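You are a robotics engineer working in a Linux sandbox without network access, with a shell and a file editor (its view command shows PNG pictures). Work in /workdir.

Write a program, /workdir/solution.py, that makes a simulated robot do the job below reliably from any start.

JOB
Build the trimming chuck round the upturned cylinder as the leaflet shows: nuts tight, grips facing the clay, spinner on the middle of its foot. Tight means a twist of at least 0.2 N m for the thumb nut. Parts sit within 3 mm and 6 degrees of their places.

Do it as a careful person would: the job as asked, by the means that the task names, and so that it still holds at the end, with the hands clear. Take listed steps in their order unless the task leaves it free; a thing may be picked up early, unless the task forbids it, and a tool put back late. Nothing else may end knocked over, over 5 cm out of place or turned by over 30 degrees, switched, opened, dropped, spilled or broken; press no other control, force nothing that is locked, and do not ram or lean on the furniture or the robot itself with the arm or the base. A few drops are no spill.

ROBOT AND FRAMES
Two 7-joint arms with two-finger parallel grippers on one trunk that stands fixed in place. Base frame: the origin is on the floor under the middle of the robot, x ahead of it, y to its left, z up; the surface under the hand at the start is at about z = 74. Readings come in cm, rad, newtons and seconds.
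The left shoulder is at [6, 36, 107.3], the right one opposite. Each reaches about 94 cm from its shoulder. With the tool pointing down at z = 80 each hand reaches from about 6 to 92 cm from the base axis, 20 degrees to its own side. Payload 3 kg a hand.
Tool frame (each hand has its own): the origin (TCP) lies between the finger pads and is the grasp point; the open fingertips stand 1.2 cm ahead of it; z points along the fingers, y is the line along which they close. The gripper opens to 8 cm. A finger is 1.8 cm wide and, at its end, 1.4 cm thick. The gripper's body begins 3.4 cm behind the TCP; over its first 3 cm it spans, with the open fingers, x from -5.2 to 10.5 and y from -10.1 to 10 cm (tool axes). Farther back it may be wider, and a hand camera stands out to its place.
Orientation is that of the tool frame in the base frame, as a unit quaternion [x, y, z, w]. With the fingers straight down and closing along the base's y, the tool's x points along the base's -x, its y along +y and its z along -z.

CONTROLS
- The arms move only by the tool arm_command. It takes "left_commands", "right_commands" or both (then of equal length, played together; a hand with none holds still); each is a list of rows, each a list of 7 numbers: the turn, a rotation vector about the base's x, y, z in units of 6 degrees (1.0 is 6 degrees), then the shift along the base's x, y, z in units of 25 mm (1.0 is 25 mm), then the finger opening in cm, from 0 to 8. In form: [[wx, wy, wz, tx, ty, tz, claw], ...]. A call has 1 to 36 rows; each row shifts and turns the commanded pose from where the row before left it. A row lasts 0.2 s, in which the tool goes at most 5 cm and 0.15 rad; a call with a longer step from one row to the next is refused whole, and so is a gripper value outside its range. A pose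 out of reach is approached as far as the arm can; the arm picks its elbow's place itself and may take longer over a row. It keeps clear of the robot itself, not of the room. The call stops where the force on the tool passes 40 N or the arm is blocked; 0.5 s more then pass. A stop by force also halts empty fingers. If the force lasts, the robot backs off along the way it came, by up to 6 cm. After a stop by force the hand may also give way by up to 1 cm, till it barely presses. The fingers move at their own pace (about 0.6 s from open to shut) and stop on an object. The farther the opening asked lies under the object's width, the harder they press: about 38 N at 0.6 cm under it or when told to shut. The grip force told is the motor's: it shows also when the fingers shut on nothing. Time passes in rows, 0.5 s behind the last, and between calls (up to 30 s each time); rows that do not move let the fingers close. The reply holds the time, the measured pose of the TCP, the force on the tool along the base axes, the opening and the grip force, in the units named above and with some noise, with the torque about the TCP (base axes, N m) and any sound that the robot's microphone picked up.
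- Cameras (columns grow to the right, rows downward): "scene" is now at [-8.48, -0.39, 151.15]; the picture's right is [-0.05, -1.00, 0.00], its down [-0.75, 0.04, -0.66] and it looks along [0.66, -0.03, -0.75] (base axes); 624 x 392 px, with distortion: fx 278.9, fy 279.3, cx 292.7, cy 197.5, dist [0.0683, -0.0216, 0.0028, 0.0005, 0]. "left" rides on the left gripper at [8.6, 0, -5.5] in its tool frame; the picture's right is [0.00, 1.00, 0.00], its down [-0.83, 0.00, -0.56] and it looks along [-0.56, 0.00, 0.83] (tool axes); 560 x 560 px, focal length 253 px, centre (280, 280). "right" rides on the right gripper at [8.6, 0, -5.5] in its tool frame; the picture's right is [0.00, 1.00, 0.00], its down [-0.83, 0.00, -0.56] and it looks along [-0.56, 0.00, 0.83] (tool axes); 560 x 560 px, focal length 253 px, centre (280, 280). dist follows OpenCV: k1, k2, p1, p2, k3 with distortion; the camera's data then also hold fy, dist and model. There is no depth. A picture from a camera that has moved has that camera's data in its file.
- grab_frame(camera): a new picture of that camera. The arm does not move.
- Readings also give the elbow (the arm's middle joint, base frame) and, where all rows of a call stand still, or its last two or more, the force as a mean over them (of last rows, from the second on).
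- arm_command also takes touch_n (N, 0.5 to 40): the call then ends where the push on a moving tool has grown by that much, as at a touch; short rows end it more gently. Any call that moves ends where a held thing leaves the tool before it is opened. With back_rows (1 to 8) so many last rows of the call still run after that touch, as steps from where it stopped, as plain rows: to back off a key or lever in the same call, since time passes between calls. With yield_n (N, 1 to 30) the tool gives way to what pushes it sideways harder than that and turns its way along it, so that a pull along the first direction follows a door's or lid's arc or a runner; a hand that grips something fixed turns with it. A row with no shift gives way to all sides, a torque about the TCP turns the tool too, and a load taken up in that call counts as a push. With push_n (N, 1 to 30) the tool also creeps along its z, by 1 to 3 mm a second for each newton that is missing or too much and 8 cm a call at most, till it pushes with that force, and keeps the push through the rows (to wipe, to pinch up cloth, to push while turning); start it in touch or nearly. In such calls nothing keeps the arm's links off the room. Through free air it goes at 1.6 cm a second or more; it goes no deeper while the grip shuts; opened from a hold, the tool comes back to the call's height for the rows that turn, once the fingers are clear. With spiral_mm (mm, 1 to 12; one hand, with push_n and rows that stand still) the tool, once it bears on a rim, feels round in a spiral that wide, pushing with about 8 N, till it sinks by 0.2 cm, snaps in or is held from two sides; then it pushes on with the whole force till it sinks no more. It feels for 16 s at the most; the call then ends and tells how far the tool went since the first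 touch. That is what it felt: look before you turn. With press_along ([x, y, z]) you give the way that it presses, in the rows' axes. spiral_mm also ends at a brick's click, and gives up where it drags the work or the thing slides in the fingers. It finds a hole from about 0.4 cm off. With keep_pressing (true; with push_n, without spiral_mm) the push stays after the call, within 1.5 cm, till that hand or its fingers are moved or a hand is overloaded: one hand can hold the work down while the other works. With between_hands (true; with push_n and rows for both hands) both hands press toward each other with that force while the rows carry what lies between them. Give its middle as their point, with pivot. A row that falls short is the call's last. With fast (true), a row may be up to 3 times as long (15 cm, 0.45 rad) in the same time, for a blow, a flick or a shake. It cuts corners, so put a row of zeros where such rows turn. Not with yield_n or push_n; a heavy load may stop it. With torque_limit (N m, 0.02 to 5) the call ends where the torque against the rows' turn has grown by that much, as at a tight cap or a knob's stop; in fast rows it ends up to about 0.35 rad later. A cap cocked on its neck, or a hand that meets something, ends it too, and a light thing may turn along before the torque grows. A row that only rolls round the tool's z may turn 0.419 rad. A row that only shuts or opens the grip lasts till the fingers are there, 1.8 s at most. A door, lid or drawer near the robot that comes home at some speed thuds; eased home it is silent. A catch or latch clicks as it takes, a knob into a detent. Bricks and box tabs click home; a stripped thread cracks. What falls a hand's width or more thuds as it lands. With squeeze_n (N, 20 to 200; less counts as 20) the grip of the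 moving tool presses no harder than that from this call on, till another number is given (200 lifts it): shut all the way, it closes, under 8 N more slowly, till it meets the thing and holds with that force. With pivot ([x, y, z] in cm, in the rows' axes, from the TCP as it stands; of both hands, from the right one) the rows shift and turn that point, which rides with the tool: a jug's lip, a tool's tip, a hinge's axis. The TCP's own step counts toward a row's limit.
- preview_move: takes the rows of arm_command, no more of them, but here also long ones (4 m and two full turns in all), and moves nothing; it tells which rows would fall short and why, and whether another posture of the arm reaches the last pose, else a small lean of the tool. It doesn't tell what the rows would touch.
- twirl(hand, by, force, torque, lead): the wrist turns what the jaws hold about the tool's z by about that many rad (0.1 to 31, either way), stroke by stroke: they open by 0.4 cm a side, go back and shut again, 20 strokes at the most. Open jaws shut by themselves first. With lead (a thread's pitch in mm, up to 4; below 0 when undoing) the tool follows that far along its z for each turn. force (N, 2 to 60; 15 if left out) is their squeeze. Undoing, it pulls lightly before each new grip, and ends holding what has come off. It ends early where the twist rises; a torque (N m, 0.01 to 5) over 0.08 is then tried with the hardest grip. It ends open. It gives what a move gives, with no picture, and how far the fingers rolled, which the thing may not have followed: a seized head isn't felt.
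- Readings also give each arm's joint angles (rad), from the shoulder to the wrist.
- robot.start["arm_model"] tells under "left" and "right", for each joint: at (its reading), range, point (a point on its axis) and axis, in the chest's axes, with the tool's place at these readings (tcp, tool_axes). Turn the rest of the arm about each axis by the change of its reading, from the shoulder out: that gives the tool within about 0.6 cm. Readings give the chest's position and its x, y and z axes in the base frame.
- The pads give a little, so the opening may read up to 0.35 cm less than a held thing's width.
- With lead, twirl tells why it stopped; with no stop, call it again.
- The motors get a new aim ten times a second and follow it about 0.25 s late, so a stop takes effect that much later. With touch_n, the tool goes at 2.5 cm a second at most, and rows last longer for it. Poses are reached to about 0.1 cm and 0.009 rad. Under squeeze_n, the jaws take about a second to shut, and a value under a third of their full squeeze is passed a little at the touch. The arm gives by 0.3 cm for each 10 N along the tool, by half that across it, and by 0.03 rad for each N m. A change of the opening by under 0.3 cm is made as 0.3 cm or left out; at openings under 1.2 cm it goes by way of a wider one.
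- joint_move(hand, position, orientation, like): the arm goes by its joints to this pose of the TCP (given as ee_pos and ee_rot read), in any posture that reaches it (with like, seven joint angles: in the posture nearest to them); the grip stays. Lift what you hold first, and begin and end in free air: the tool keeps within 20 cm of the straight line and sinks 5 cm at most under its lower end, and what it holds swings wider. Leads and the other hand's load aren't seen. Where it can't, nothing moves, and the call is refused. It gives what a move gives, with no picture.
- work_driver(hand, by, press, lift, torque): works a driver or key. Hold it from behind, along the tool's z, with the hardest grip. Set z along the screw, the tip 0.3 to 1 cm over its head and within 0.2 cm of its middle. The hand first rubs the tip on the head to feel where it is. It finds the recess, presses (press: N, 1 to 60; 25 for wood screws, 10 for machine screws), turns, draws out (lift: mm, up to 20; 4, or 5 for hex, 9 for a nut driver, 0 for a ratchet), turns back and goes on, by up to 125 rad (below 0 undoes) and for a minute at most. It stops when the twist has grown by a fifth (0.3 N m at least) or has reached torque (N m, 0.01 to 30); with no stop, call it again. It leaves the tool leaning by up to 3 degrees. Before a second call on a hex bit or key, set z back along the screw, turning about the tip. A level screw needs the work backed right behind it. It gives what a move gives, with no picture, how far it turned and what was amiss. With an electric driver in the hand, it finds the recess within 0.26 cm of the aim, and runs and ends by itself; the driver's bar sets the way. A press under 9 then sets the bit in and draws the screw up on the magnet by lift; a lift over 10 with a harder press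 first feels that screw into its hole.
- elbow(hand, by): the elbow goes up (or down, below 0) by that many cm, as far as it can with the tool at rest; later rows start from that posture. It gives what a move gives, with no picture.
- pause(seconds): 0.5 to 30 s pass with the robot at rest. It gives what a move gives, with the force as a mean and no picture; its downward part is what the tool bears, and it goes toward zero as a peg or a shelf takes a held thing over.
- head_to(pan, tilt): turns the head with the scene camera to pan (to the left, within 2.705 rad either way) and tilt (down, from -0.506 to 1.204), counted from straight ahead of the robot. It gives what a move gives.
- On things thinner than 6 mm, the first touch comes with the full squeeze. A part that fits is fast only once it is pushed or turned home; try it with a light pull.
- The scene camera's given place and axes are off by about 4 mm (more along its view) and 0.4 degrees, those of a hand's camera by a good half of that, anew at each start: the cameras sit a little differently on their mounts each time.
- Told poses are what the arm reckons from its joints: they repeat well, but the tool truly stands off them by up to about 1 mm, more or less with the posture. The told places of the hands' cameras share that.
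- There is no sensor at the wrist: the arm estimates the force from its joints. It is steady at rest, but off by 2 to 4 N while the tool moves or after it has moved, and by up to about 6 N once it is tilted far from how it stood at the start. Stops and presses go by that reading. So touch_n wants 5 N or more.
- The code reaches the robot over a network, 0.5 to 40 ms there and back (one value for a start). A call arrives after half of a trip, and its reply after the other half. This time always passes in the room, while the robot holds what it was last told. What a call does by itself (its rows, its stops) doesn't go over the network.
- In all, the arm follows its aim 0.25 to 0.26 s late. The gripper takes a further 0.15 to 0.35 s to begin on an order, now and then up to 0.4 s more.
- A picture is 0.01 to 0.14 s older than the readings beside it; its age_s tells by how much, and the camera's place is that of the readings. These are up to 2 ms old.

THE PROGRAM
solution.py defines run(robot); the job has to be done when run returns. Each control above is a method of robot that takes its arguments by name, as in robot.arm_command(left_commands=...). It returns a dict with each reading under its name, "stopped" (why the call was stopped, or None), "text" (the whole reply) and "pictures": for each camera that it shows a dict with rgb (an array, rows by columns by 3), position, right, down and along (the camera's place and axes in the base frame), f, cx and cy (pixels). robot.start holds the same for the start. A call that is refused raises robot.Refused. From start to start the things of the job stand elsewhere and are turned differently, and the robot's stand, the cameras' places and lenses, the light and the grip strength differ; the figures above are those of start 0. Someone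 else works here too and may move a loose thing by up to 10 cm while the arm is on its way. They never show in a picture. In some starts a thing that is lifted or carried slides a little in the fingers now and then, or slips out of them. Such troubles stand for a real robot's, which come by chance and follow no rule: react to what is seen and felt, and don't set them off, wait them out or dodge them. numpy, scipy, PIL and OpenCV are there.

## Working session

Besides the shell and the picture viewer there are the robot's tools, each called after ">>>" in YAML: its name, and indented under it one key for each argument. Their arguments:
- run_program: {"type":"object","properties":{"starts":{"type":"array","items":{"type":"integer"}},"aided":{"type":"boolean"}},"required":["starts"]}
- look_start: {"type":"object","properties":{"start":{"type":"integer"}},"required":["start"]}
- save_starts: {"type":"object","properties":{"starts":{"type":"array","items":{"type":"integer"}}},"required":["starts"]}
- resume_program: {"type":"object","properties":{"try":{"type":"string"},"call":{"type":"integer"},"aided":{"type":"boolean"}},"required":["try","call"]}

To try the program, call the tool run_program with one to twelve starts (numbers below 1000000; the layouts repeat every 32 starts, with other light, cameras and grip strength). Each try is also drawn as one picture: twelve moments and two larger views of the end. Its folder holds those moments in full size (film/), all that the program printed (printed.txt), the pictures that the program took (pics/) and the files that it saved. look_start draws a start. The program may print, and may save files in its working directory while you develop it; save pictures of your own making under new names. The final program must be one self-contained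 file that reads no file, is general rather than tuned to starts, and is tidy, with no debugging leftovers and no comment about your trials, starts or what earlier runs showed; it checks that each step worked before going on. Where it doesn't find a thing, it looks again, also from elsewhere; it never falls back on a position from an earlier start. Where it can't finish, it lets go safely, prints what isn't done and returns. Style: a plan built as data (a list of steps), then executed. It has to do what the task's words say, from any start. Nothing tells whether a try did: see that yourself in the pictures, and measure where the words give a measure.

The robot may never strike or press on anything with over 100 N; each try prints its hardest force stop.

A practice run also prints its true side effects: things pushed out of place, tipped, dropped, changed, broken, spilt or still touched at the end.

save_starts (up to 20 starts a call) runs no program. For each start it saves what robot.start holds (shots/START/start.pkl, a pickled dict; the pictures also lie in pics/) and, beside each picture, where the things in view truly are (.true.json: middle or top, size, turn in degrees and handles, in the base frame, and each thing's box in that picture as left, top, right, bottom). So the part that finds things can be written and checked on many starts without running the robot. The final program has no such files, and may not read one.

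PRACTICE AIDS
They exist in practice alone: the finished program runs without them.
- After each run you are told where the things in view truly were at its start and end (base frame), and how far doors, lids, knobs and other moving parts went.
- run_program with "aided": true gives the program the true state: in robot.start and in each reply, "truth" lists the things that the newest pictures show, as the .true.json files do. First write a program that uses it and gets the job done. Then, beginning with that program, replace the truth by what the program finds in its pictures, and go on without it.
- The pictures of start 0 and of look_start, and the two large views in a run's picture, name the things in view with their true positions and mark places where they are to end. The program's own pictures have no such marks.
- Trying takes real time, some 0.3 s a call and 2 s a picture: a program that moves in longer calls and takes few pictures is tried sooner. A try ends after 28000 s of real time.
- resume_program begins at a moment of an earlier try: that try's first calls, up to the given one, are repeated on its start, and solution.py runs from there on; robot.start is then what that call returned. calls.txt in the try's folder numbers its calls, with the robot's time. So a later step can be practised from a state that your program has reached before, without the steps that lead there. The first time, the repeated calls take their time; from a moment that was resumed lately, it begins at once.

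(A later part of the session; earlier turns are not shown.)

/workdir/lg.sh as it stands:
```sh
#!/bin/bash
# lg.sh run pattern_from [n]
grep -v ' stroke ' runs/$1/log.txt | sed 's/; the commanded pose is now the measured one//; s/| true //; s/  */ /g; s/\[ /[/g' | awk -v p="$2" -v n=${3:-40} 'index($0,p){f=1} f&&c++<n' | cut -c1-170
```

>>> run_program:
  starts: [16,17,18,19]

```text
start 16: the program ran to its end; ended at 939 s after 569 calls; force stops 0; side effects: none; picture: runs/023_start16/film.png
truly, at the start (base frame, cm): chuck plate middle [78.2, 3.3, 76.6], turned -93.0 degrees; chuck slider middle [78.2, 20.5, 75.8], turned -68.0 degrees; chuck rod middle [86.0, 36.0, 77.9], turned -90.0 degrees; rubber grip middle [90.4, -24.1, 75.8], turned -52.0 degrees; chuck slider middle [76.0, 29.5, 75.8], turned 0.0 degrees; chuck rod middle [86.0, 29.5, 77.9], turned -90.0 degrees; rubber grip middle [55.7, -20.6, 75.0], turned -97.0 degrees; chuck slider middle [56.4, 20.3, 74.9], turned 134.0 degrees; chuck rod middle [86.0, 23.0, 77.9], turned -90.0 degrees; rubber grip middle [70.0, -20.5, 75.9], turned -25.0 degrees; rim cushion middle [76.3, -43.3, 74.5], turned 63.0 degrees; leather-hard cylinder middle [82.9, -14.9, 79.1], turned 167.0 degrees; trimming spinner middle [76.9, -27.6, 75.6], turned -90.0 degrees; thumb nut middle [59.2, 40.1, 74.7], turned -32.0 degrees; thumb nut middle [75.8, 48.3, 74.7], turned -128.0 degrees; thumb nut middle [67.5, 19.4, 75.6], turned 8.0 degrees
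truly, at the end (base frame, cm): chuck plate middle [78.3, 4.0, 76.6], turned -94.0 degrees; chuck slider middle [74.2, -2.2, 77.1], turned -123.0 degrees; chuck rod middle [86.0, 36.0, 77.9], turned -90.0 degrees; rubber grip middle [90.4, -24.1, 75.8], turned -52.0 degrees; chuck slider middle [85.6, 3.5, 77.1], turned -4.0 degrees; chuck rod middle [86.0, 29.5, 77.9], turned -90.0 degrees; rubber grip middle [55.7, -20.6, 75.0], turned -97.0 degrees; chuck slider middle [75.0, 10.5, 77.1], turned 117.0 degrees; chuck rod middle [86.0, 23.0, 77.9], turned -90.0 degrees; rubber grip middle [70.0, -20.5, 75.9], turned -25.0 degrees; rim cushion middle [76.3, -43.3, 74.5], turned 63.0 degrees; leather-hard cylinder middle [82.9, -14.9, 79.1], turned 167.0 degrees; trimming spinner middle [76.9, -27.6, 75.6], turned -90.0 degrees; thumb nut middle [59.2, 40.1, 74.7], turned -32.0 degrees; thumb nut middle [39.8, 4.0, 74.7], turned -138.0 degrees; thumb nut middle [87.6, 3.4, 78.7], turned 64.0 degrees
mount a slider: the left arm did not get there: stopped in row 5 (left hand): the held thing left the tool; the commanded pose is now the measured one
mount a nut: the left arm did not get there: stopped in row 6 (left hand): the held thing left the tool; the commanded pose is now the measured one
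mount a nut: the left arm did not get there: stopped in row 13 (left hand): the held thing left the tool; the commanded pose is now the measured one
mount a nut: the left arm did not get there: stopped in row 5 (left hand): the held thing left the tool; the commanded pose is now the measured one
tighten a nut: the way is blocked
tighten a nut: the way is blocked
tighten a nut: the way is blocked
Stopped: the way is blocked.  Not done: tighten a nut, mount a nut, tighten a nut, mount a nut, tighten a nut, mount a cushion, mount a rod, mount a rod, mount a rod, mount a cylinder, mount a grip, mount a grip, mount a grip, mount a spinner
t 939 calls 569 pics 67 real 1469 cpu 108 elbow -37.59

start 17: the program ran to its end; ended at 1378 s after 751 calls; force stops 0; side effects: none; picture: runs/023_start17/film.png
truly, at the start (base frame, cm): chuck plate middle [71.5, 1.2, 76.6], turned -91.0 degrees; chuck slider middle [55.1, 25.0, 75.4], turned -154.0 degrees; chuck rod middle [81.0, 36.0, 77.9], turned -90.0 degrees; rubber grip middle [65.2, -23.1, 75.9], turned 3.0 degrees; chuck slider middle [71.0, 29.5, 75.8], turned 0.0 degrees; chuck rod middle [81.0, 29.5, 77.9], turned -90.0 degrees; rubber grip middle [62.6, -35.6, 75.5], turned 39.0 degrees; chuck slider middle [61.8, 19.3, 75.8], turned 89.0 degrees; chuck rod middle [81.0, 23.0, 77.9], turned -90.0 degrees; rubber grip middle [43.4, -22.4, 75.0], turned 7.0 degrees; rim cushion middle [72.8, -39.9, 74.5], turned -110.0 degrees; leather-hard cylinder middle [88.7, -21.2, 78.2], turned 93.0 degrees; trimming spinner middle [71.5, -28.5, 75.6], turned -90.0 degrees; thumb nut middle [58.4, 38.1, 75.6], turned -70.0 degrees; thumb nut middle [61.6, 33.4, 75.6], turned 40.0 degrees; thumb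 nut middle [56.3, 4.4, 74.7], turned 159.0 degrees
truly, at the end (base frame, cm): chuck plate middle [71.5, 1.4, 76.6], turned -91.0 degrees; chuck slider middle [67.9, 7.8, 77.1], turned 119.0 degrees; chuck rod middle [76.9, 1.3, 79.2], turned -91.0 degrees; rubber grip middle [76.2, 1.3, 81.8], turned -1.0 degrees; chuck slider middle [78.9, 1.2, 77.1], turned -1.0 degrees; chuck rod middle [68.7, -3.3, 79.2], turned -121.0 degrees; rubber grip middle [69.1, -2.7, 81.8], turned -121.0 degrees; chuck slider middle [67.7, -5.0, 77.1], turned -121.0 degrees; chuck rod middle [68.9, 6.0, 79.2], turned -61.0 degrees; rubber grip middle [69.2, 5.4, 81.8], turned 119.0 degrees; rim cushion middle [71.5, 1.4, 76.7], turned -111.0 degrees; leather-hard cylinder middle [71.5, 1.4, 81.4], turned 70.0 degrees; trimming spinner middle [71.5, 1.4, 86.4], turned -83.0 degrees; thumb nut middle [66.6, -6.7, 78.7], turned -162.0 degrees; thumb nut middle [66.9, 9.6, 78.7], turned 43.0 degrees; thumb nut middle [80.9, 1.2, 78.7], turned 100.0 degrees
mount a rod: the left arm did not get there: stopped in row 5 (left hand): the held thing left the tool; the commanded pose is now the measured one
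mount a spinner: the spinner is not where it was
t 1378 calls 751 pics 116 real 2146 cpu 72 elbow -43.81

start 18: the program ran to its end; ended at 1518 s after 810 calls; force stops 0; side effects: none; picture: runs/023_start18/film.png
truly, at the start (base frame, cm): chuck plate middle [67.9, -3.9, 76.6], turned -92.0 degrees; chuck slider middle [66.6, 12.3, 75.4], turned -7.0 degrees; chuck rod middle [76.4, 30.5, 77.9], turned -90.0 degrees; rubber grip middle [77.3, -21.9, 75.9], turned -58.0 degrees; chuck slider middle [66.4, 24.1, 75.8], turned 0.0 degrees; chuck rod middle [76.4, 24.0, 77.9], turned -90.0 degrees; rubber grip middle [56.1, -40.8, 75.2], turned 17.0 degrees; chuck slider middle [45.2, 34.6, 74.9], turned -50.0 degrees; chuck rod middle [76.4, 17.5, 77.9], turned -90.0 degrees; rubber grip middle [60.6, -44.9, 75.0], turned 84.0 degrees; rim cushion middle [75.6, -37.4, 75.4], turned -55.0 degrees; leather-hard cylinder middle [52.8, -25.0, 79.1], turned 92.0 degrees; trimming spinner middle [66.5, -33.5, 75.6], turned -90.0 degrees; thumb nut middle [48.7, 17.1, 74.7], turned -104.0 degrees; thumb nut middle [63.1, 32.0, 75.6], turned -15.0 degrees; thumb nut middle [49.0, 2.0, 74.7], turned 131.0 degrees
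truly, at the end (base frame, cm): chuck plate middle [68.0, -3.9, 76.6], turned -92.0 degrees; chuck slider middle [64.5, 2.7, 77.1], turned 118.0 degrees; chuck rod middle [73.5, -4.0, 79.2], turned -92.0 degrees; rubber grip middle [65.8, 0.3, 81.8], turned 118.0 degrees; chuck slider middle [75.4, -4.1, 77.1], turned -2.0 degrees; chuck rod middle [65.2, -8.5, 79.2], turned -122.0 degrees; rubber grip middle [65.6, -7.9, 81.8], turned -122.0 degrees; chuck slider middle [64.1, -10.2, 77.1], turned -122.0 degrees; chuck rod middle [65.5, 0.9, 79.2], turned -62.0 degrees; rim cushion middle [68.0, -3.8, 76.7], turned 9.0 degrees; leather-hard cylinder middle [67.9, -3.9, 81.4], turned 95.0 degrees; trimming spinner middle [67.9, -3.9, 86.4], turned -88.0 degrees; thumb nut middle [63.5, 4.4, 78.7], turned -102.0 degrees; thumb nut middle [63.1, -11.9, 78.7], turned -53.0 degrees; thumb nut middle [77.4, -4.2, 78.7], turned 102.0 degrees; trimming board middle [66.0, -28.5, 74.4], turned -90.0 degrees
t 1518 calls 810 pics 119 real 2350 cpu 112 elbow -49.19

start 19: the program ran to its end; ended at 1454 s after 762 calls; force stops 0; side effects: none; picture: runs/023_start19/film.png
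truly, at the start (base frame, cm): chuck plate middle [63.7, 2.9, 76.6], turned -91.0 degrees; chuck slider middle [51.0, 27.1, 75.5], turned 113.0 degrees; chuck rod middle [76.0, 36.0, 77.9], turned -90.0 degrees; rubber grip middle [55.8, -42.4, 75.0], turned -6.0 degrees; chuck slider middle [66.0, 29.5, 75.8], turned 0.0 degrees; chuck rod middle [76.0, 29.5, 77.9], turned -90.0 degrees; rubber grip middle [51.4, -29.0, 75.6], turned -25.0 degrees; chuck slider middle [55.4, 45.6, 74.9], turned -14.0 degrees; chuck rod middle [76.0, 23.0, 77.9], turned -90.0 degrees; rubber grip middle [64.7, -39.8, 75.0], turned -175.0 degrees; rim cushion middle [65.9, -14.0, 75.4], turned -81.0 degrees; leather-hard cylinder middle [76.4, -26.3, 79.1], turned 144.0 degrees; trimming spinner middle [66.5, -28.5, 75.6], turned -90.0 degrees; thumb nut middle [46.8, 18.4, 74.7], turned 7.0 degrees; thumb nut middle [83.6, 27.0, 74.7], turned 127.0 degrees; thumb nut middle [78.0, 18.0, 75.0], turned -28.0 degrees
truly, at the end (base frame, cm): chuck plate middle [63.7, 3.0, 76.6], turned -91.0 degrees; chuck slider middle [60.1, 9.4, 77.1], turned 119.0 degrees; chuck rod middle [60.9, -1.7, 79.2], turned -31.0 degrees; chuck slider middle [71.1, 2.9, 77.1], turned -1.0 degrees; chuck rod middle [61.0, 7.6, 79.2], turned -61.0 degrees; rubber grip middle [61.3, -1.2, 81.8], turned -121.0 degrees; chuck slider middle [59.9, -3.5, 77.1], turned -121.0 degrees; chuck rod middle [69.1, 2.9, 79.2], turned -91.0 degrees; rubber grip middle [61.4, 7.0, 81.8], turned 119.0 degrees; rim cushion middle [63.6, 3.0, 76.7], turned 176.0 degrees; leather-hard cylinder middle [63.7, 3.0, 81.4], turned 147.0 degrees; trimming spinner middle [63.8, 3.1, 86.4], turned -89.0 degrees; thumb nut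 middle [73.1, 2.8, 78.7], turned -40.0 degrees; thumb nut middle [59.1, 11.2, 78.7], turned 81.0 degrees; thumb nut middle [58.8, -5.1, 78.7], turned -88.0 degrees; trimming board middle [66.0, -23.5, 74.4], turned -90.0 degrees
mount a nut: the nut is not where it was
mount a nut: the left arm did not get there: stopped in row 7 (left hand): the held thing left the tool; the commanded pose is now the measured one
mount a rod: the rod is not where it was
t 1454 calls 762 pics 129 real 2197 cpu 120 elbow -46.09
```

```bash
cd /workdir; ./lg.sh 023_start16 '===== mount a slider' 170 | grep -v -E ' (plate|gripped) ' | cut -c1-150
```

```text
[67s c38 p16] ===== mount a slider 0 
[90s c40 p17] follow slider 0.83 0.25 0.24 | at [75.93 29.46 75.85] yaw -0 tilt 0
[90s c40 p17] move slider left True 4.7 lean 16 16 open 4.4 
[93s c42 p18] follow slider 0.59 0.05 0.55 | at [75.93 29.5 75.8 ] yaw -1 tilt 0
[103s c50 p19] record 0.82 0.09 [-0.06 0.03 0.14] [0.19 0.28 -0.62] | at [75.93 29.48 75.8 ] yaw -1 tilt 0
[104s c51 p19] STOP stopped in row 5 (left hand): the held thing left the tool 
[104s c51 p19] !!! mount a slider: the left arm did not get there: stopped in row 5 (left hand): the held thing left the tool 
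[112s c58 p21] follow slider 0.77 0.02 0.06 | at [75.81 29.54 75.85] yaw -0 tilt 0
[112s c58 p21] move slider left True 4.6 lean 16 16 open 4.4 
[114s c60 p22] follow slider 0.56 0.03 0.23 | at [75.8 29.52 75.83] yaw -0 tilt 0
[124s c68 p23] record 0.86 0.08 [-0.07 -0.03 0.16] [0.11 0.11 0.37] | at [75.8 29.55 75.83] yaw -0 tilt 0
[129s c71 p24] load [0.75 0.75 0.84] [-0. -0. 0.] [-0. -0. 0.] | at [85.6 2.94 83.09] yaw -3 tilt 1
[134s c75 p24] touch 3.02 [1.4 0.3 -1.8] [0.03 -0.02] 
[135s c77 p25] load [0.76 0.77 0.79] [0. 0. 0.] [-0. -0. 0.] | at [85.65 2.87 83.04] yaw -3 tilt 0
[140s c81 p25] touch 2.93 [-0.7 -1.8 -0.1] [-0.04 0. ] 
[144s c82 p25] STOP stopped in row 2 (left hand): it sank and bears again, or is held from two sides 
[145s c83 p25] spiral 0.09 [-0.7 1.1 3.5] [-0.08 -0.03] 
[151s c88 p26] home slider 0.79 [0.01 0.03 0. ] [-0.1 -0.01 0.22] | at [85.64 2.93 77.01] yaw -3 tilt 0
[151s c88 p26] ===== mount a slider 120 
[154s c90 p27] follow slider 1.11 0.22 0.69 | at [56.32 20.27 74.9 ] yaw 134 tilt 0
[154s c90 p27] move slider left True 1.1 lean 0 0 open 4.4 
[158s c92 p28] follow slider 0.71 0.04 0.35 | at [56.33 20.29 74.87] yaw 134 tilt 0
[167s c100 p29] record 0.71 0.35 [-0.02 -0. 0.02] [0.07 0.31 -0.62] | at [56.35 20.3 74.88] yaw 133 tilt 0
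[172s c103 p30] load [0.78 0.78 0.79] [0. -0. 0.] [0. -0. -0.] | at [74.91 9.9 83.1 ] yaw 117 tilt 0
[180s c107 p30] touch 0.42 [-1.6 -0.3 -0.4] [0.03 0.04] 
[181s c109 p31] load [0.75 0.75 0.75] [0. -0. -0.] [0. 0. 0.] | at [74.89 9.9 82.95] yaw 117 tilt 0
[190s c113 p31] touch 0.05 [-2. 0.4 2.7] [0.03 0.04] 
[196s c118 p32] home slider 0.71 [0.03 0.02 0.01] [-0.38 -0.26 0.25] | at [74.86 9.89 76.99] yaw 117 tilt 0
[196s c118 p32] ===== mount a slider -120 
[198s c120 p33] follow slider 0.66 0.2 0.78 | at [78.17 20.57 75.85] yaw -68 tilt 0
[198s c120 p33] move slider left True 3.6 lean 0 0 open 4.4 
[200s c122 p34] follow slider 0.71 0.01 0.07 | at [78.18 20.57 75.84] yaw -68 tilt 0
[209s c130 p35] record 0.91 0.35 [-0.08 0.01 0.12] [-0.14 0.45 -0.23] | at [78.15 20.56 75.84] yaw -68 tilt 0
[215s c133 p36] load [0.84 0.83 0.84] [0. 0. 0.] [0. 0. 0.] | at [74.24 -2.87 82.98] yaw -123 tilt 0
[221s c137 p36] touch 1.42 [2.1 -1.8 -1. ] [0.06 0.02] 
[223s c139 p37] load [0.84 0.84 0.84] [-0. -0. 0.] [-0. 0. 0.] | at [74.08 -2.95 83.05] yaw -123 tilt 0
[231s c143 p37] touch 0.14 [2.2 -1.3 0.5] [0.05 0.04] 
[236s c148 p38] home slider 0.67 [-0.05 -0.01 -0. ] [-0.03 0.01 0.32] | at [74.11 -2.96 77.01] yaw -123 tilt 0
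[236s c148 p38] ===== mount a nut 0 
[241s c150 p39] follow nut 0.98 0.23 3.89 | at [75.83 48.41 74.74] yaw -3 tilt 0
[241s c150 p39] move nut left False 5.5 lean 0 False open 4.3 
[243s c152 p40] follow nut 0.99 0.01 0.18 | at [75.83 48.41 74.74] yaw -3 tilt 0
[252s c160 p41] record 0.96 0.44 [0.05 -0.01 0.01] [-0.07 0.1 -0.13] | at [75.88 48.39 74.74] yaw -3 tilt 0
[254s c161 p41] set down 0 [40. 3.98 75.62] 
[270s c169 p42] follow nut 0.81 0.02 0.37 | at [40.01 4.02 74.74] yaw -12 tilt 0
[270s c169 p42] move nut left False 9.5 lean 0 False open 4.3 
[272s c171 p43] follow nut 0.83 0.01 0.21 | at [40. 4.02 74.74] yaw -12 tilt 0
[280s c179 p44] record 1.12 0.28 [-0. -0. 0.07] [0.09 -0.9 -0.07] | at [40. 4.02 74.74] yaw -12 tilt 0
[282s c180 p44] STOP stopped in row 6 (left hand): the held thing left the tool 
[282s c180 p44] !!! mount a nut: the left arm did not get there: stopped in row 6 (left hand): the held thing left the tool 
[290s c187 p46] follow nut 0.9 0.05 0.17 | at [40.21 3.96 74.74] yaw 21 tilt 0
[290s c187 p46] move nut left False 9.5 lean 0 False open 4.3 
[292s c189 p47] follow nut 0.9 0.02 0.13 | at [40.23 3.97 74.74] yaw 21 tilt 0
[302s c197 p48] record 1.14 0.61 [0.01 -0. 0.04] [0.3 -0.53 0.03] | at [40.27 3.94 74.74] yaw 21 tilt 0
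[304s c198 p48] set down 0 [39.96 3.92 75.6 ] 
[317s c206 p49] follow nut 0.94 0.25 2.34 | at [67.54 19.52 75.69] yaw 26 tilt 0
[317s c206 p49] move nut left True 11.4 lean 32 32 open 4.3 
[321s c208 p50] follow nut 0.66 0.18 2.73 | at [67.47 19.44 75.55] yaw 25 tilt 3
[330s c216 p51] record 0.89 0.26 [0.08 -0. 0.01] [0.12 1.46 -0.09] | at [67.46 19.43 75.55] yaw 25 tilt 2
[335s c218 p51] STOP stopped in row 13 (left hand): the held thing left the tool 
[335s c218 p51] !!! mount a nut: the left arm did not get there: stopped in row 13 (left hand): the held thing left the tool 
[343s c225 p53] follow nut 0.69 0.07 1.06 | at [77.92 9.85 77.35] yaw 80 tilt 90
[343s c225 p53] move nut left False 12.6 lean 8 False open 5.67 
[350s c227 p54] follow nut 0.78 0.06 1.67 | at [77.86 9.88 77.35] yaw 78 tilt 90
[359s c235 p55] record 0.37 0.15 [-0.06 0.01 0.21] [0.05 -3.41 0.05] | at [77.83 9.03 77.36] yaw 88 tilt 92
[361s c236 p55] set down 6 [52.15 4. 76.28] 
[392s c244 p56] follow nut 0.81 0.51 0.55 | at [52.46 4.17 75.22] yaw 90 tilt 90
[392s c244 p56] move nut left False 10.0 lean 24 False open 5.5 
[414s c246 p57] follow nut 0.71 0.06 0.44 | at [52.52 4.17 75.2 ] yaw 89 tilt 90
[424s c254 p58] record 0.16 0.08 [0.08 -0.04 -0. ] [-0.09 2.25 -0.09] | at [52.52 4.11 75.2 ] yaw 89 tilt 90
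[426s c255 p58] STOP stopped in row 5 (left hand): the held thing left the tool 
[426s c255 p58] !!! mount a nut: the left arm did not get there: stopped in row 5 (left hand): the held thing left the tool 
[434s c262 p60] follow nut 0.96 0.02 1.32 | at [51.08 4.09 74.74] yaw 11 tilt 0
[434s c262 p60] move nut left True 11.7 lean 32 32 open 4.3 
[436s c264 p61] follow nut 0.88 0.01 0.59 | at [51.09 4.08 74.73] yaw 10 tilt 0
[446s c271 p62] record 0.73 0.33 [0.18 -0.02 0.02] [0.07 2.14 -0.31] | at [51.09 4.06 74.73] yaw 11 tilt 0
[453s c274 p63] load [0.54 0.53 0.42] [-0. 0. -0.] [-0. -0. 0.] | at [87.56 2.84 82.92] yaw 141 tilt 1
[458s c277 p63] touch 0.52 [0.1 -2. -0.7] [-0.03 0.04] 
[459s c279 p64] load [0.47 0.46 0.36] [-0. 0. 0.] [0. 0. 0.] | at [87.51 3.29 82.92] yaw 140 tilt 1
[464s c283 p64] touch 0.49 [-1. -0.4 -0.1] [-0.05 0.01] 
[469s c284 p64] STOP stopped in row 2 (left hand): it sank and bears again, or is held from two sides 
[470s c285 p64] spiral 0.06 [0.3 -1.6 1.7] [-0.12 0.05] 
[475s c290 p65] home nut 0.84 [-0.11 0.07 0.01] [-0.5 -0.36 1.49] | at [87.39 3.44 79.25] yaw 142 tilt 0
[475s c290 p65] ===== tighten a nut 0 
[475s c290 p65] strokes left 32 36 
[479s c292 p66] gauge 0.74 [-0. 0.01 0.55] | at [87.5 3.43 79.2 ] yaw -2 tilt 0
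[904s c563 p67] gauge 0.96 [-0.01 -0.01 -0.06] | at [87.69 3.34 78.58] yaw 11 tilt 0
[904s c563 p67] !!! tighten a nut: the way is blocked 
[913s c565 p67] !!! tighten a nut: the way is blocked 
[922s c567 p67] !!! tighten a nut: the way is blocked 
[929s c568 p67] !!! Stopped: the way is blocked. Not done: tighten a nut, mount a nut, tighten a nut, mount a nut, tighten a nut, mount a cushion, mou
[939s c569 p67] !!! t 939 calls 569 pics 67 real 1469 cpu 108 elbow -37.59 
```

View /workdir/runs/023_start16/film.png

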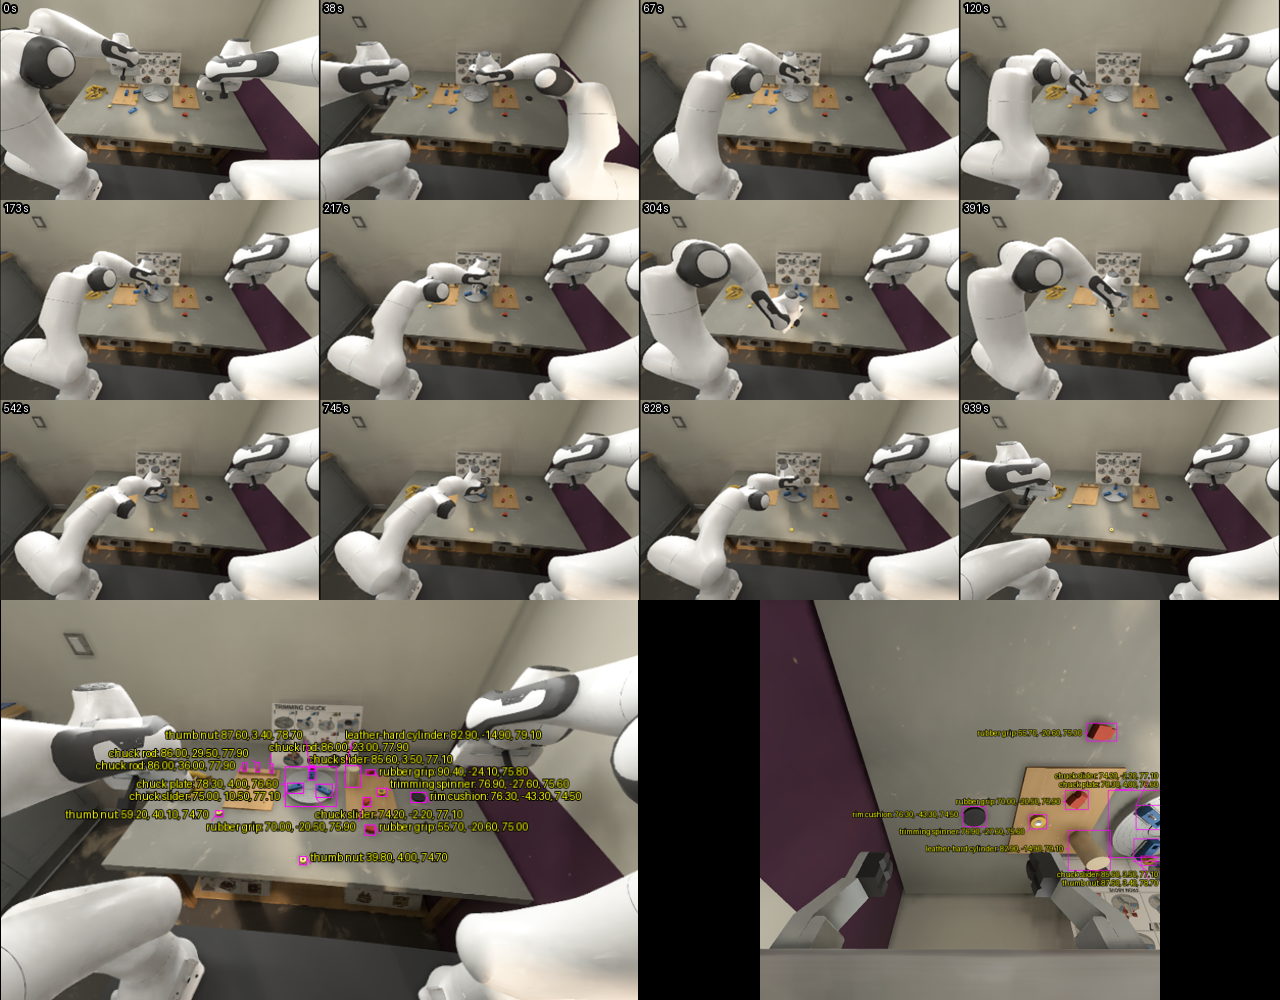

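```bash
cd /workdir && ls && wc -l src/*.py && cat src/10_geometry.py src/20_things.py
```

```text
__pycache__
base.py
build.sh
c1.py
c2.py
c3.py
dev.py
drag_exp.txt
ed.py
lg.sh
m1.py
m2.py
m3.py
mont.py
mounts.pkl
pics
planner_fishing.bak
q5.npy
runs
shots
solution.py
src
start0
t1.py
t10.py
t11.py
t12.py
t13.py
t14.py
t15.py
t16.py
t2.py
t3.py
t4.py
t5.py
t6.py
t7.py
t8.py
t9.py
tab.py
u1.py
u2.py
u3.py
u4.py
u5.py
u6.py
u7.py
u8.py
u9.py
v
w1.py
w2.py
w3.py
w4.py
w5.py
w6.py
w7.py
w8.py
x1.py
x2.py
x3.py
x4.py
x5.py
  205 src/10_geometry.py
  118 src/20_things.py
  282 src/30_vision.py
  276 src/40_world.py
  129 src/50_arm.py
  274 src/60_planner.py
   27 src/70_plan.py
  460 src/80_job.py
   45 src/90_dev.py
 1816 total
"""Build the trimming chuck round the upturned cylinder, in the order of the leaflet.

The hand cameras find every part by fitting its shape to the edges in their pictures.  Each
step of PLAN then takes a part (by way of the table if it has to be turned over or handed to
the other arm), measures how it sits in the fingers, sets it in by touch and looks whether it
is home.  Lengths are in cm and angles in degrees; poses are 4 x 4 matrices.
"""
import contextlib
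import copy
import functools
import itertools
from collections import namedtuple

import cv2
import numpy as np
from scipy import ndimage
from scipy.spatial import ConvexHull
from scipy.spatial.transform import Rotation

# ------------------------------------------------------------------------------- geometry

X, Y, Z = np.eye(3)


def turn(axis, degrees):
    return spin(np.multiply.outer(degrees, axis))


def rotvec(R):
    return Rotation.from_matrix(R).as_rotvec(degrees=True)


def spin(vector):
    return Rotation.from_rotvec(vector, degrees=True).as_matrix()


def pose(R=np.eye(3), p=(0, 0, 0)):
    T = np.zeros(np.broadcast_shapes(np.shape(R)[:-2], np.shape(p)[:-1]) + (4, 4))
    T[..., :3, :3], T[..., :3, 3], T[..., 3, 3] = R, p, 1
    return T


def inverse(T):
    return np.linalg.inv(T)


def shifted(T, by):
    return pose(T[..., :3, :3], T[..., :3, 3] + by)


def apart(A, B):
    """Distance and angle between poses."""
    cosine = ((A[..., :3, :3] * B[..., :3, :3]).sum((-1, -2)) - 1) / 2
    return norm(A[..., :3, 3] - B[..., :3, 3]), np.degrees(np.arccos(np.clip(cosine, -1, 1)))


def close(A, B, distance, degrees):
    gap, twist = apart(A, B)
    return (gap < distance) & (twist < degrees)


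def apply(T, points):
    return np.asarray(points) @ T[:3, :3].T + T[:3, 3]


def norm(v):
    return np.linalg.norm(v, axis=-1)


def unit(v):
    return v / np.maximum(norm(v), 1e-9)[..., None]


def dot(a, b):
    return (a * b).sum(-1)


def angle(a, b):
    return np.degrees(np.arccos(np.clip(dot(unit(a), unit(b)), -1, 1)))


def bearing(v):
    return np.degrees(np.arctan2(v[1], v[0]))


def wrap(degrees, period=360):
    return (degrees + period / 2) % period - period / 2


def align(a, b):
    """The least rotation that takes direction a to direction b."""
    return turn(unit(np.cross(a, b)), angle(a, b))


def lattice(*axes):
    return np.stack(np.meshgrid(*axes, indexing='ij'), -1).reshape(-1, len(axes)).astype(float)


def span(half, step):
    return np.arange(-round(half / step), round(half / step) + 1) * step


def circle(radius, z, sides=36, x=0.0, phase=0.0):
    a = np.radians(phase) + np.arange(sides) * 2 * np.pi / sides
    return np.c_[x + radius * np.cos(a), radius * np.sin(a), np.full(sides, z)]


def square(side, z, x=0.0):
    return circle(side / np.sqrt(2), z, 4, x, 45)


class Solid:
    """The convex hull of some points.  berth is the least and the wished distance of a hand from it."""

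    def __init__(self, *points, berth=(0.08, 0.6)):
        points, self.berth = np.vstack(points), berth
        hull = ConvexHull(points)
        self.corners = points[hull.vertices]
        self.planes = np.unique(hull.equations.round(5), axis=0)
        self.centre = (self.corners.min(0) + self.corners.max(0)) / 2
        self.radius = norm(self.corners - self.centre).max()
        normals = hull.equations[:, :3]
        self.edges = [(*points[np.intersect1d(hull.simplices[i], hull.simplices[j])], normals[i], normals[j])
                      for i, near in enumerate(hull.neighbors) for j in near
                      if j > i and normals[i] @ normals[j] < 0.99999]
        self.facets = list(zip(points[hull.simplices], normals))

    def at(self, T):
        """A copy in pose T, good for distances and sight lines."""
        other = copy.copy(self)
        normals = self.planes[:, :3] @ T[:3, :3].T
        other.planes = np.c_[normals, self.planes[:, 3] - normals @ T[:3, 3]]
        other.corners, other.centre = apply(T, self.corners), apply(T, self.centre)
        return other

    def distance(self, points):
        return np.transpose(points @ self.planes[:, :3].T + self.planes[:, 3]).copy().max(0)

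    def hides(self, eye, points, grown=0.0):
        """Which sight lines from the eye to the points pass through this solid."""
        gap = self.planes[:, :3] @ eye + self.planes[:, 3] - grown
        rate = self.planes[:, :3] @ (points - eye).T + 1e-12
        t = -gap[:, None] / rate
        return np.where(rate < 0, t, 0).max(0, initial=0) < np.where(rate > 0, t, 1).min(0, initial=1)

    def surface(self, step):
        """Points about a step apart all over the solid, with their normals."""
        rows = []
        for (a, b, c), normal in self.facets:
            n = int(1.5 * max(norm(b - a), norm(c - a), norm(c - b)) / step) + 1
            uv = lattice(range(n + 1), range(n + 1)) / n
            points = a + uv[uv.sum(1) < 1.001] @ [b - a, c - a]
            rows.append(np.c_[points, np.tile(normal, (len(points), 1))])
        rows = np.vstack([np.c_[self.corners, unit(self.corners - self.centre)]] + rows)
        return rows[np.unique((rows[:, :3] / step).round(), axis=0, return_index=True)[1]]


def box(xs, ys, zs, **options):
    return Solid(lattice(xs, ys, zs), **options)


def prism(radius, low, high, sides=36, x=0.0, phase=0.0):
    return Solid(circle(radius, low, sides, x, phase), circle(radius, high, sides, x, phase))


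SMOOTH, CREASE, HOLE, PATCH, LINE = range(5)


class Shape:
    """What a thing looks like: convex solids, a colour, and marks on its level faces.

    A mark is (outline, sort, side): a dark HOLE, a PATCH of another colour or a thin dark LINE,
    on a face that looks up (side 1) or down (side -1).  Steel mirrors its surroundings, so only the
    face that is turned up stands out.
    """

    def __init__(self, solids, colour=None, marks=(), step=0.25, marks_only=False):
        self.solids, self.colour = solids, colour
        self.corners = np.vstack([s.corners for s in solids])
        self.radius = norm(self.corners).max()
        lines = [(a, b, n, m, n + m, SMOOTH if n @ m > 0.9 else CREASE)
                 for s in solids for a, b, n, m in s.edges if not marks_only]
        for outline, sort, side in marks:
            lines += [(a, b, side * Z, side * Z, (a + b) / 2 - outline.mean(0), sort)
                      for a, b in zip(outline, np.roll(outline, 1, 0))]
        rows = []
        for a, b, n, m, out, sort in lines:
            count = max(1, round(norm(b - a) / step))
            rows += [np.r_[a + (b - a) * (k + 0.5) / count, unit(b - a), n, m, unit(out), norm(b - a) / count, sort]
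                     for k in range(count)]
        rows = np.array(rows)
        rows = rows[self.distance(rows[:, :3] + 0.03 * rows[:, 12:15] + 0.01 * rows[:, 6:9]) > 0]
        self.rim, self.vectors = rows[:, :3], rows[:, 3:15].reshape(-1, 4, 3)
        self.length, self.sort = rows[:, 15], rows[:, 16].astype(int)
        skin = np.vstack([s.surface(1.6 * step) for s in solids])
        skin = skin[self.distance(skin[:, :3] + 0.03 * skin[:, 3:]) > 0]
        self.skin, self.normals = skin[:, :3], skin[:, 3:]

    def distance(self, points):
        return np.min([s.distance(points) for s in self.solids], 0)

    def at(self, T):
        return [s.at(T) for s in self.solids]


# ------------------------------------------------------------- the things and the gripper

TABLE, TABLE_REACH = 74.0, 63
BOARD_HEIGHT = 0.9
PLATE_HEIGHT, PLATE_RADIUS = 2.19, 11.5
STUD_RADIUS, STUD_HEIGHT = 9.4, 3.0
WAYS = (0, 120, -120)
TABLE_TOP = box((-100, 300), (-300, 300), (0, TABLE))

# The plate's origin is the middle of its top, and its x runs through a stud and through a
# corner of the forty-sided rings that are engraved on it.
DISC = prism(PLATE_RADIUS, -PLATE_HEIGHT, 0, 48)
WAY = [prism(0.3, 0, STUD_HEIGHT, 20, STUD_RADIUS)] + [box((4.5, 10.7), (y - 0.25, y + 0.25), (0, 0.38))
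                                                      for y in (1.63, -1.63)]
PLATE = Shape([DISC] + [Solid(s.corners @ turn(Z, a).T) for a in WAYS for s in WAY], step=0.5)
RINGS = Shape([DISC], None, [(circle(r, 0, 40), LINE, 1) for r in np.arange(4.49, 11, 1.5)], 0.35, marks_only=True)
BOARD = Shape([box((-13.5, 13.5), (-10.5, 10.5), (-BOARD_HEIGHT, 0))], 'wood', step=1.0)
RACK = box((8.5, 11.5), (-8.6, 8.6), (0, 1.8))
PEGS = [box((-9.9, -9.1), (y - 0.4, y + 0.4), (0, 0.9)) for y in (-6.5, 0, 6.5)]
ROD_SLOTS = [pose(p=(10, y, 3)) for y in (-6.5, 0, 6.5)]
LEAFLET = Shape([Solid(lattice((-9.7, 9.7), (-21, 21), [0]), lattice([0], (-21, 21), [26.6]), berth=(0.7, 2))],
                step=1.5)

SLIDER = Shape([box((-3.35, 3.35), (-1.275, 1.275), (-0.9, 0.9))], 'blue',
               [(circle(0.45, 0.9, 12, 2.0), HOLE, 1), (square(1.44, 0.9, -1.98), HOLE, 1),
                (circle(0.43, -0.9, 12, 2.0), HOLE, -1), (square(1.28, -0.9, -2.0), HOLE, -1)])
NUT = Shape([prism(1.287, -0.38, 0.74, 10), prism(0.85, -0.74, -0.38, 24)], 'yellow',
            [(circle(0.34, 0.74, 12), HOLE, 1), (circle(0.34, -0.74, 12), HOLE, -1)], step=0.2)
CUSHION = Shape([prism(2.865, -0.45, 0.45)], 'black')
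CHAMFER = 0.09
ROD = Shape([box((-0.6, 0.6), (-0.6, 0.6), (-3, 3))], 'steel', step=0.15)
CYLINDER = Shape([Solid(circle(2.69, -4.22), circle(2.69, 3.74), circle(2.5, 4.22))], 'clay',
                 [(circle(2.25, -4.22, 30), HOLE, -1)], step=0.4)
GRIP = Shape([box((-0.46, 1.9), (-1.18, 1.18), (-0.98, 0.98)),
              Solid(lattice((-0.46, -1.34), (-0.9, 0.9), (-0.97, 0.97)), lattice([-1.9], (-0.9, 0.9), (-0.47, 0.47)))],
             'red', [(square(1.5, -0.98, 0.72), HOLE, -1)], step=0.2)
SPINNER = Shape([prism(1.87, -0.67, 0.52), prism(0.91, 0.52, 0.7, 24)], 'yellow')

DOWN = np.diag([-1.0, 1.0, -1.0])
CAMERA_MOUNT = pose(turn(Y, -34.23) @ turn(Z, 90), (8.57, 0, -5.46))
FINGER = [box((-0.9, 0.9), (0, 1.4), (-0.9, 1.2)),
          Solid(lattice((-0.9, 0.9), (0.7, 1.6), [-0.6]), lattice((-1.1, 1.1), (1.2, 2.8), [-3.4]))]
PALM = Solid(lattice((-1.9, 1.9), (-10.1, 10.1), [-3.4]), lattice((-3.2, 3.2), (-10.3, 10.3), [-10]))
BODY = [prism(4.5, -22, -10, 12), PALM, box((-5.2, -3), (-1.7, 1.7), (-8.2, -4.6)),
        Solid(apply(CAMERA_MOUNT, lattice((-1.2, 1.2), (-1.2, 1.2), (-2.6, -0.2)))),
        Solid(lattice([3], (-0.6, 0.6), (-9, -10.2)), lattice([9], (-0.6, 0.6), (-6.4, -7.6)))]


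def finger_solids(width):
    return [s.at(pose(R) @ pose(p=width / 2 * Y)) for s in FINGER for R in (np.eye(3), turn(Z, 180))]


# A way to take a part: the line along which the fingers close, the part's width there, the
# points to close on, how far below them the fingertips may go, and whether the hold is good
# enough to mount the part with it.
Jaw = namedtuple('Jaw', 'axis width centres depths exact')


class Kind:
    """A kind of part.

    turns are its symmetries, rests the ways it can lie, and a match over clear counts as seeing
    it.  It is squeezed with squeeze newtons, slides travel cm into its place under at most push newtons, and is let go gap cm
    above its seat.  Set down within settle degrees of a rest, it comes to lie in that rest.
    """

    def __init__(self, name, count, shape, jaws, sides=1, flips=False, rests=(), doubts=None, clear=0.35,
                 squeeze=40, travel=0.0, push=6, gap=0.0, short=0.25, settle=20):
        self.name, self.count, self.shape, self.jaws, self.clear = name, count, shape, jaws, clear
        self.squeeze, self.travel, self.push = squeeze, travel, push
        self.gap, self.short, self.settle = gap, short, settle
        self.turns = np.array([pose(turn(Z, 360 * k / sides) @ turn(X, over))
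                               for over in (0, 180)[:1 + flips] for k in range(sides)])
        self.rests = [np.eye(3)] + [turn(axis, degrees) for axis, degrees in rests]
        self.doubts = doubts or [0] + [0.1] * len(rests)
        self.ups = np.array([self.turns[:, :3, :3] @ rest[2] for rest in self.rests])
        self.orientations = [[] for _ in self.rests]
        for (rest, kept), yaw in itertools.product(zip(self.rests, self.orientations), range(0, 360, 12)):
            T = pose(turn(Z, yaw) @ rest)
            if all(apart(self.twin(T, pose(R)), pose(R))[1] > 7 for R in kept):
                kept.append(T[:3, :3])

    def height(self, R):
        """How high the middle is when the part lies on a level surface, turned by R."""
        return -(self.shape.corners @ R[2]).min()

    def twin(self, T, like):
        """Of the poses that look the same as T, the one that is nearest to another."""
        twins = T @ self.turns
        return twins[apart(twins, like)[1].argmin()]

    def lying(self, T):
        """The number of the rest that a pose is nearest to, and the way that is up in that rest."""
        ups = self.ups @ T[:3, :3].T
        rest, twin = np.unravel_index(ups[..., 2].argmax(), ups.shape[:2])
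        return rest, ups[rest, twin]


SIDE, OTHER_SIDE, OVER, BACK = (X, 90), (X, -90), (X, 180), (Y, 90)
KINDS = {kind.name: kind for kind in [
    Kind('slider', 3, SLIDER, rests=[SIDE, OTHER_SIDE, OVER], travel=3.0, jaws=[
        Jaw(Y, 2.6, [(0, 0, 0), (-1.2, 0, 0), (1.2, 0, 0), (-2.4, 0, 0), (2.4, 0, 0)], (0.3, 0), True),
        Jaw(X, 6.8, [(0, 0, 0)], (0.5, 0.1), False), Jaw(Z, 1.8, [(0, 0, 0), (-2, 0, 0), (2, 0, 0)], (0.2,), False)]),
    Kind('nut', 3, NUT, clear=0.4, sides=10, rests=[SIDE, OVER], travel=0.65, settle=25, jaws=[
        Jaw(Y, 2.5, [(0, 0, 0.18)], (0.6, 0.35, 0.1), True), Jaw(Z, 1.5, [(0, 0, 0)], (0.6, 0.1), False)]),
    Kind('cushion', 1, CUSHION, clear=0.3, sides=24, flips=True, rests=[SIDE], squeeze=20, travel=0.35, gap=0.3, jaws=[
        Jaw(Y, 5.76, [(0, 0, 0), (0.5, 0, 0), (-0.5, 0, 0)], (0.22, 0.05), True)]),
    Kind('rod', 3, ROD, clear=0.25, sides=4, flips=True, rests=[SIDE], doubts=(0.2, 0), travel=1.8, short=0.9, settle=4, jaws=[
        Jaw(Y, 1.2, [(0, 0, 2.0)], (1.2, 0.3), True)]),
    Kind('cylinder', 1, CYLINDER, clear=0.2, sides=24, rests=[SIDE, OVER], doubts=(0, 0.03, 0.03), squeeze=20, settle=4, jaws=[
        Jaw(Y, 5.4, [(0, 0, 2.6), (0, 0, 1.0)], (1.2,), True), Jaw(Y, 5.4, [(0, 0, -2.6)], (1.2,), False)]),
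    Kind('grip', 3, GRIP, rests=[SIDE, OTHER_SIDE, BACK, OVER], doubts=(0, 0.03, 0.03, 0.03, 0.03), travel=1.4, push=24, jaws=[
        Jaw(Y, 2.4, [(0.7, 0, 0), (1.1, 0, 0)], (0.55, 0.3, 0.05), True),
        Jaw(X, 3.8, [(0, 0, 0)], (0.6, 0.2), False), Jaw(Z, 2.0, [(0.7, 0, 0)], (0.6, 0.1), False)]),
    Kind('spinner', 1, SPINNER, sides=24, rests=[SIDE, OVER], settle=12, jaws=[
        Jaw(Y, 3.74, [(0, 0, -0.07)], (0.33, 0.1), True)]),
]}
```

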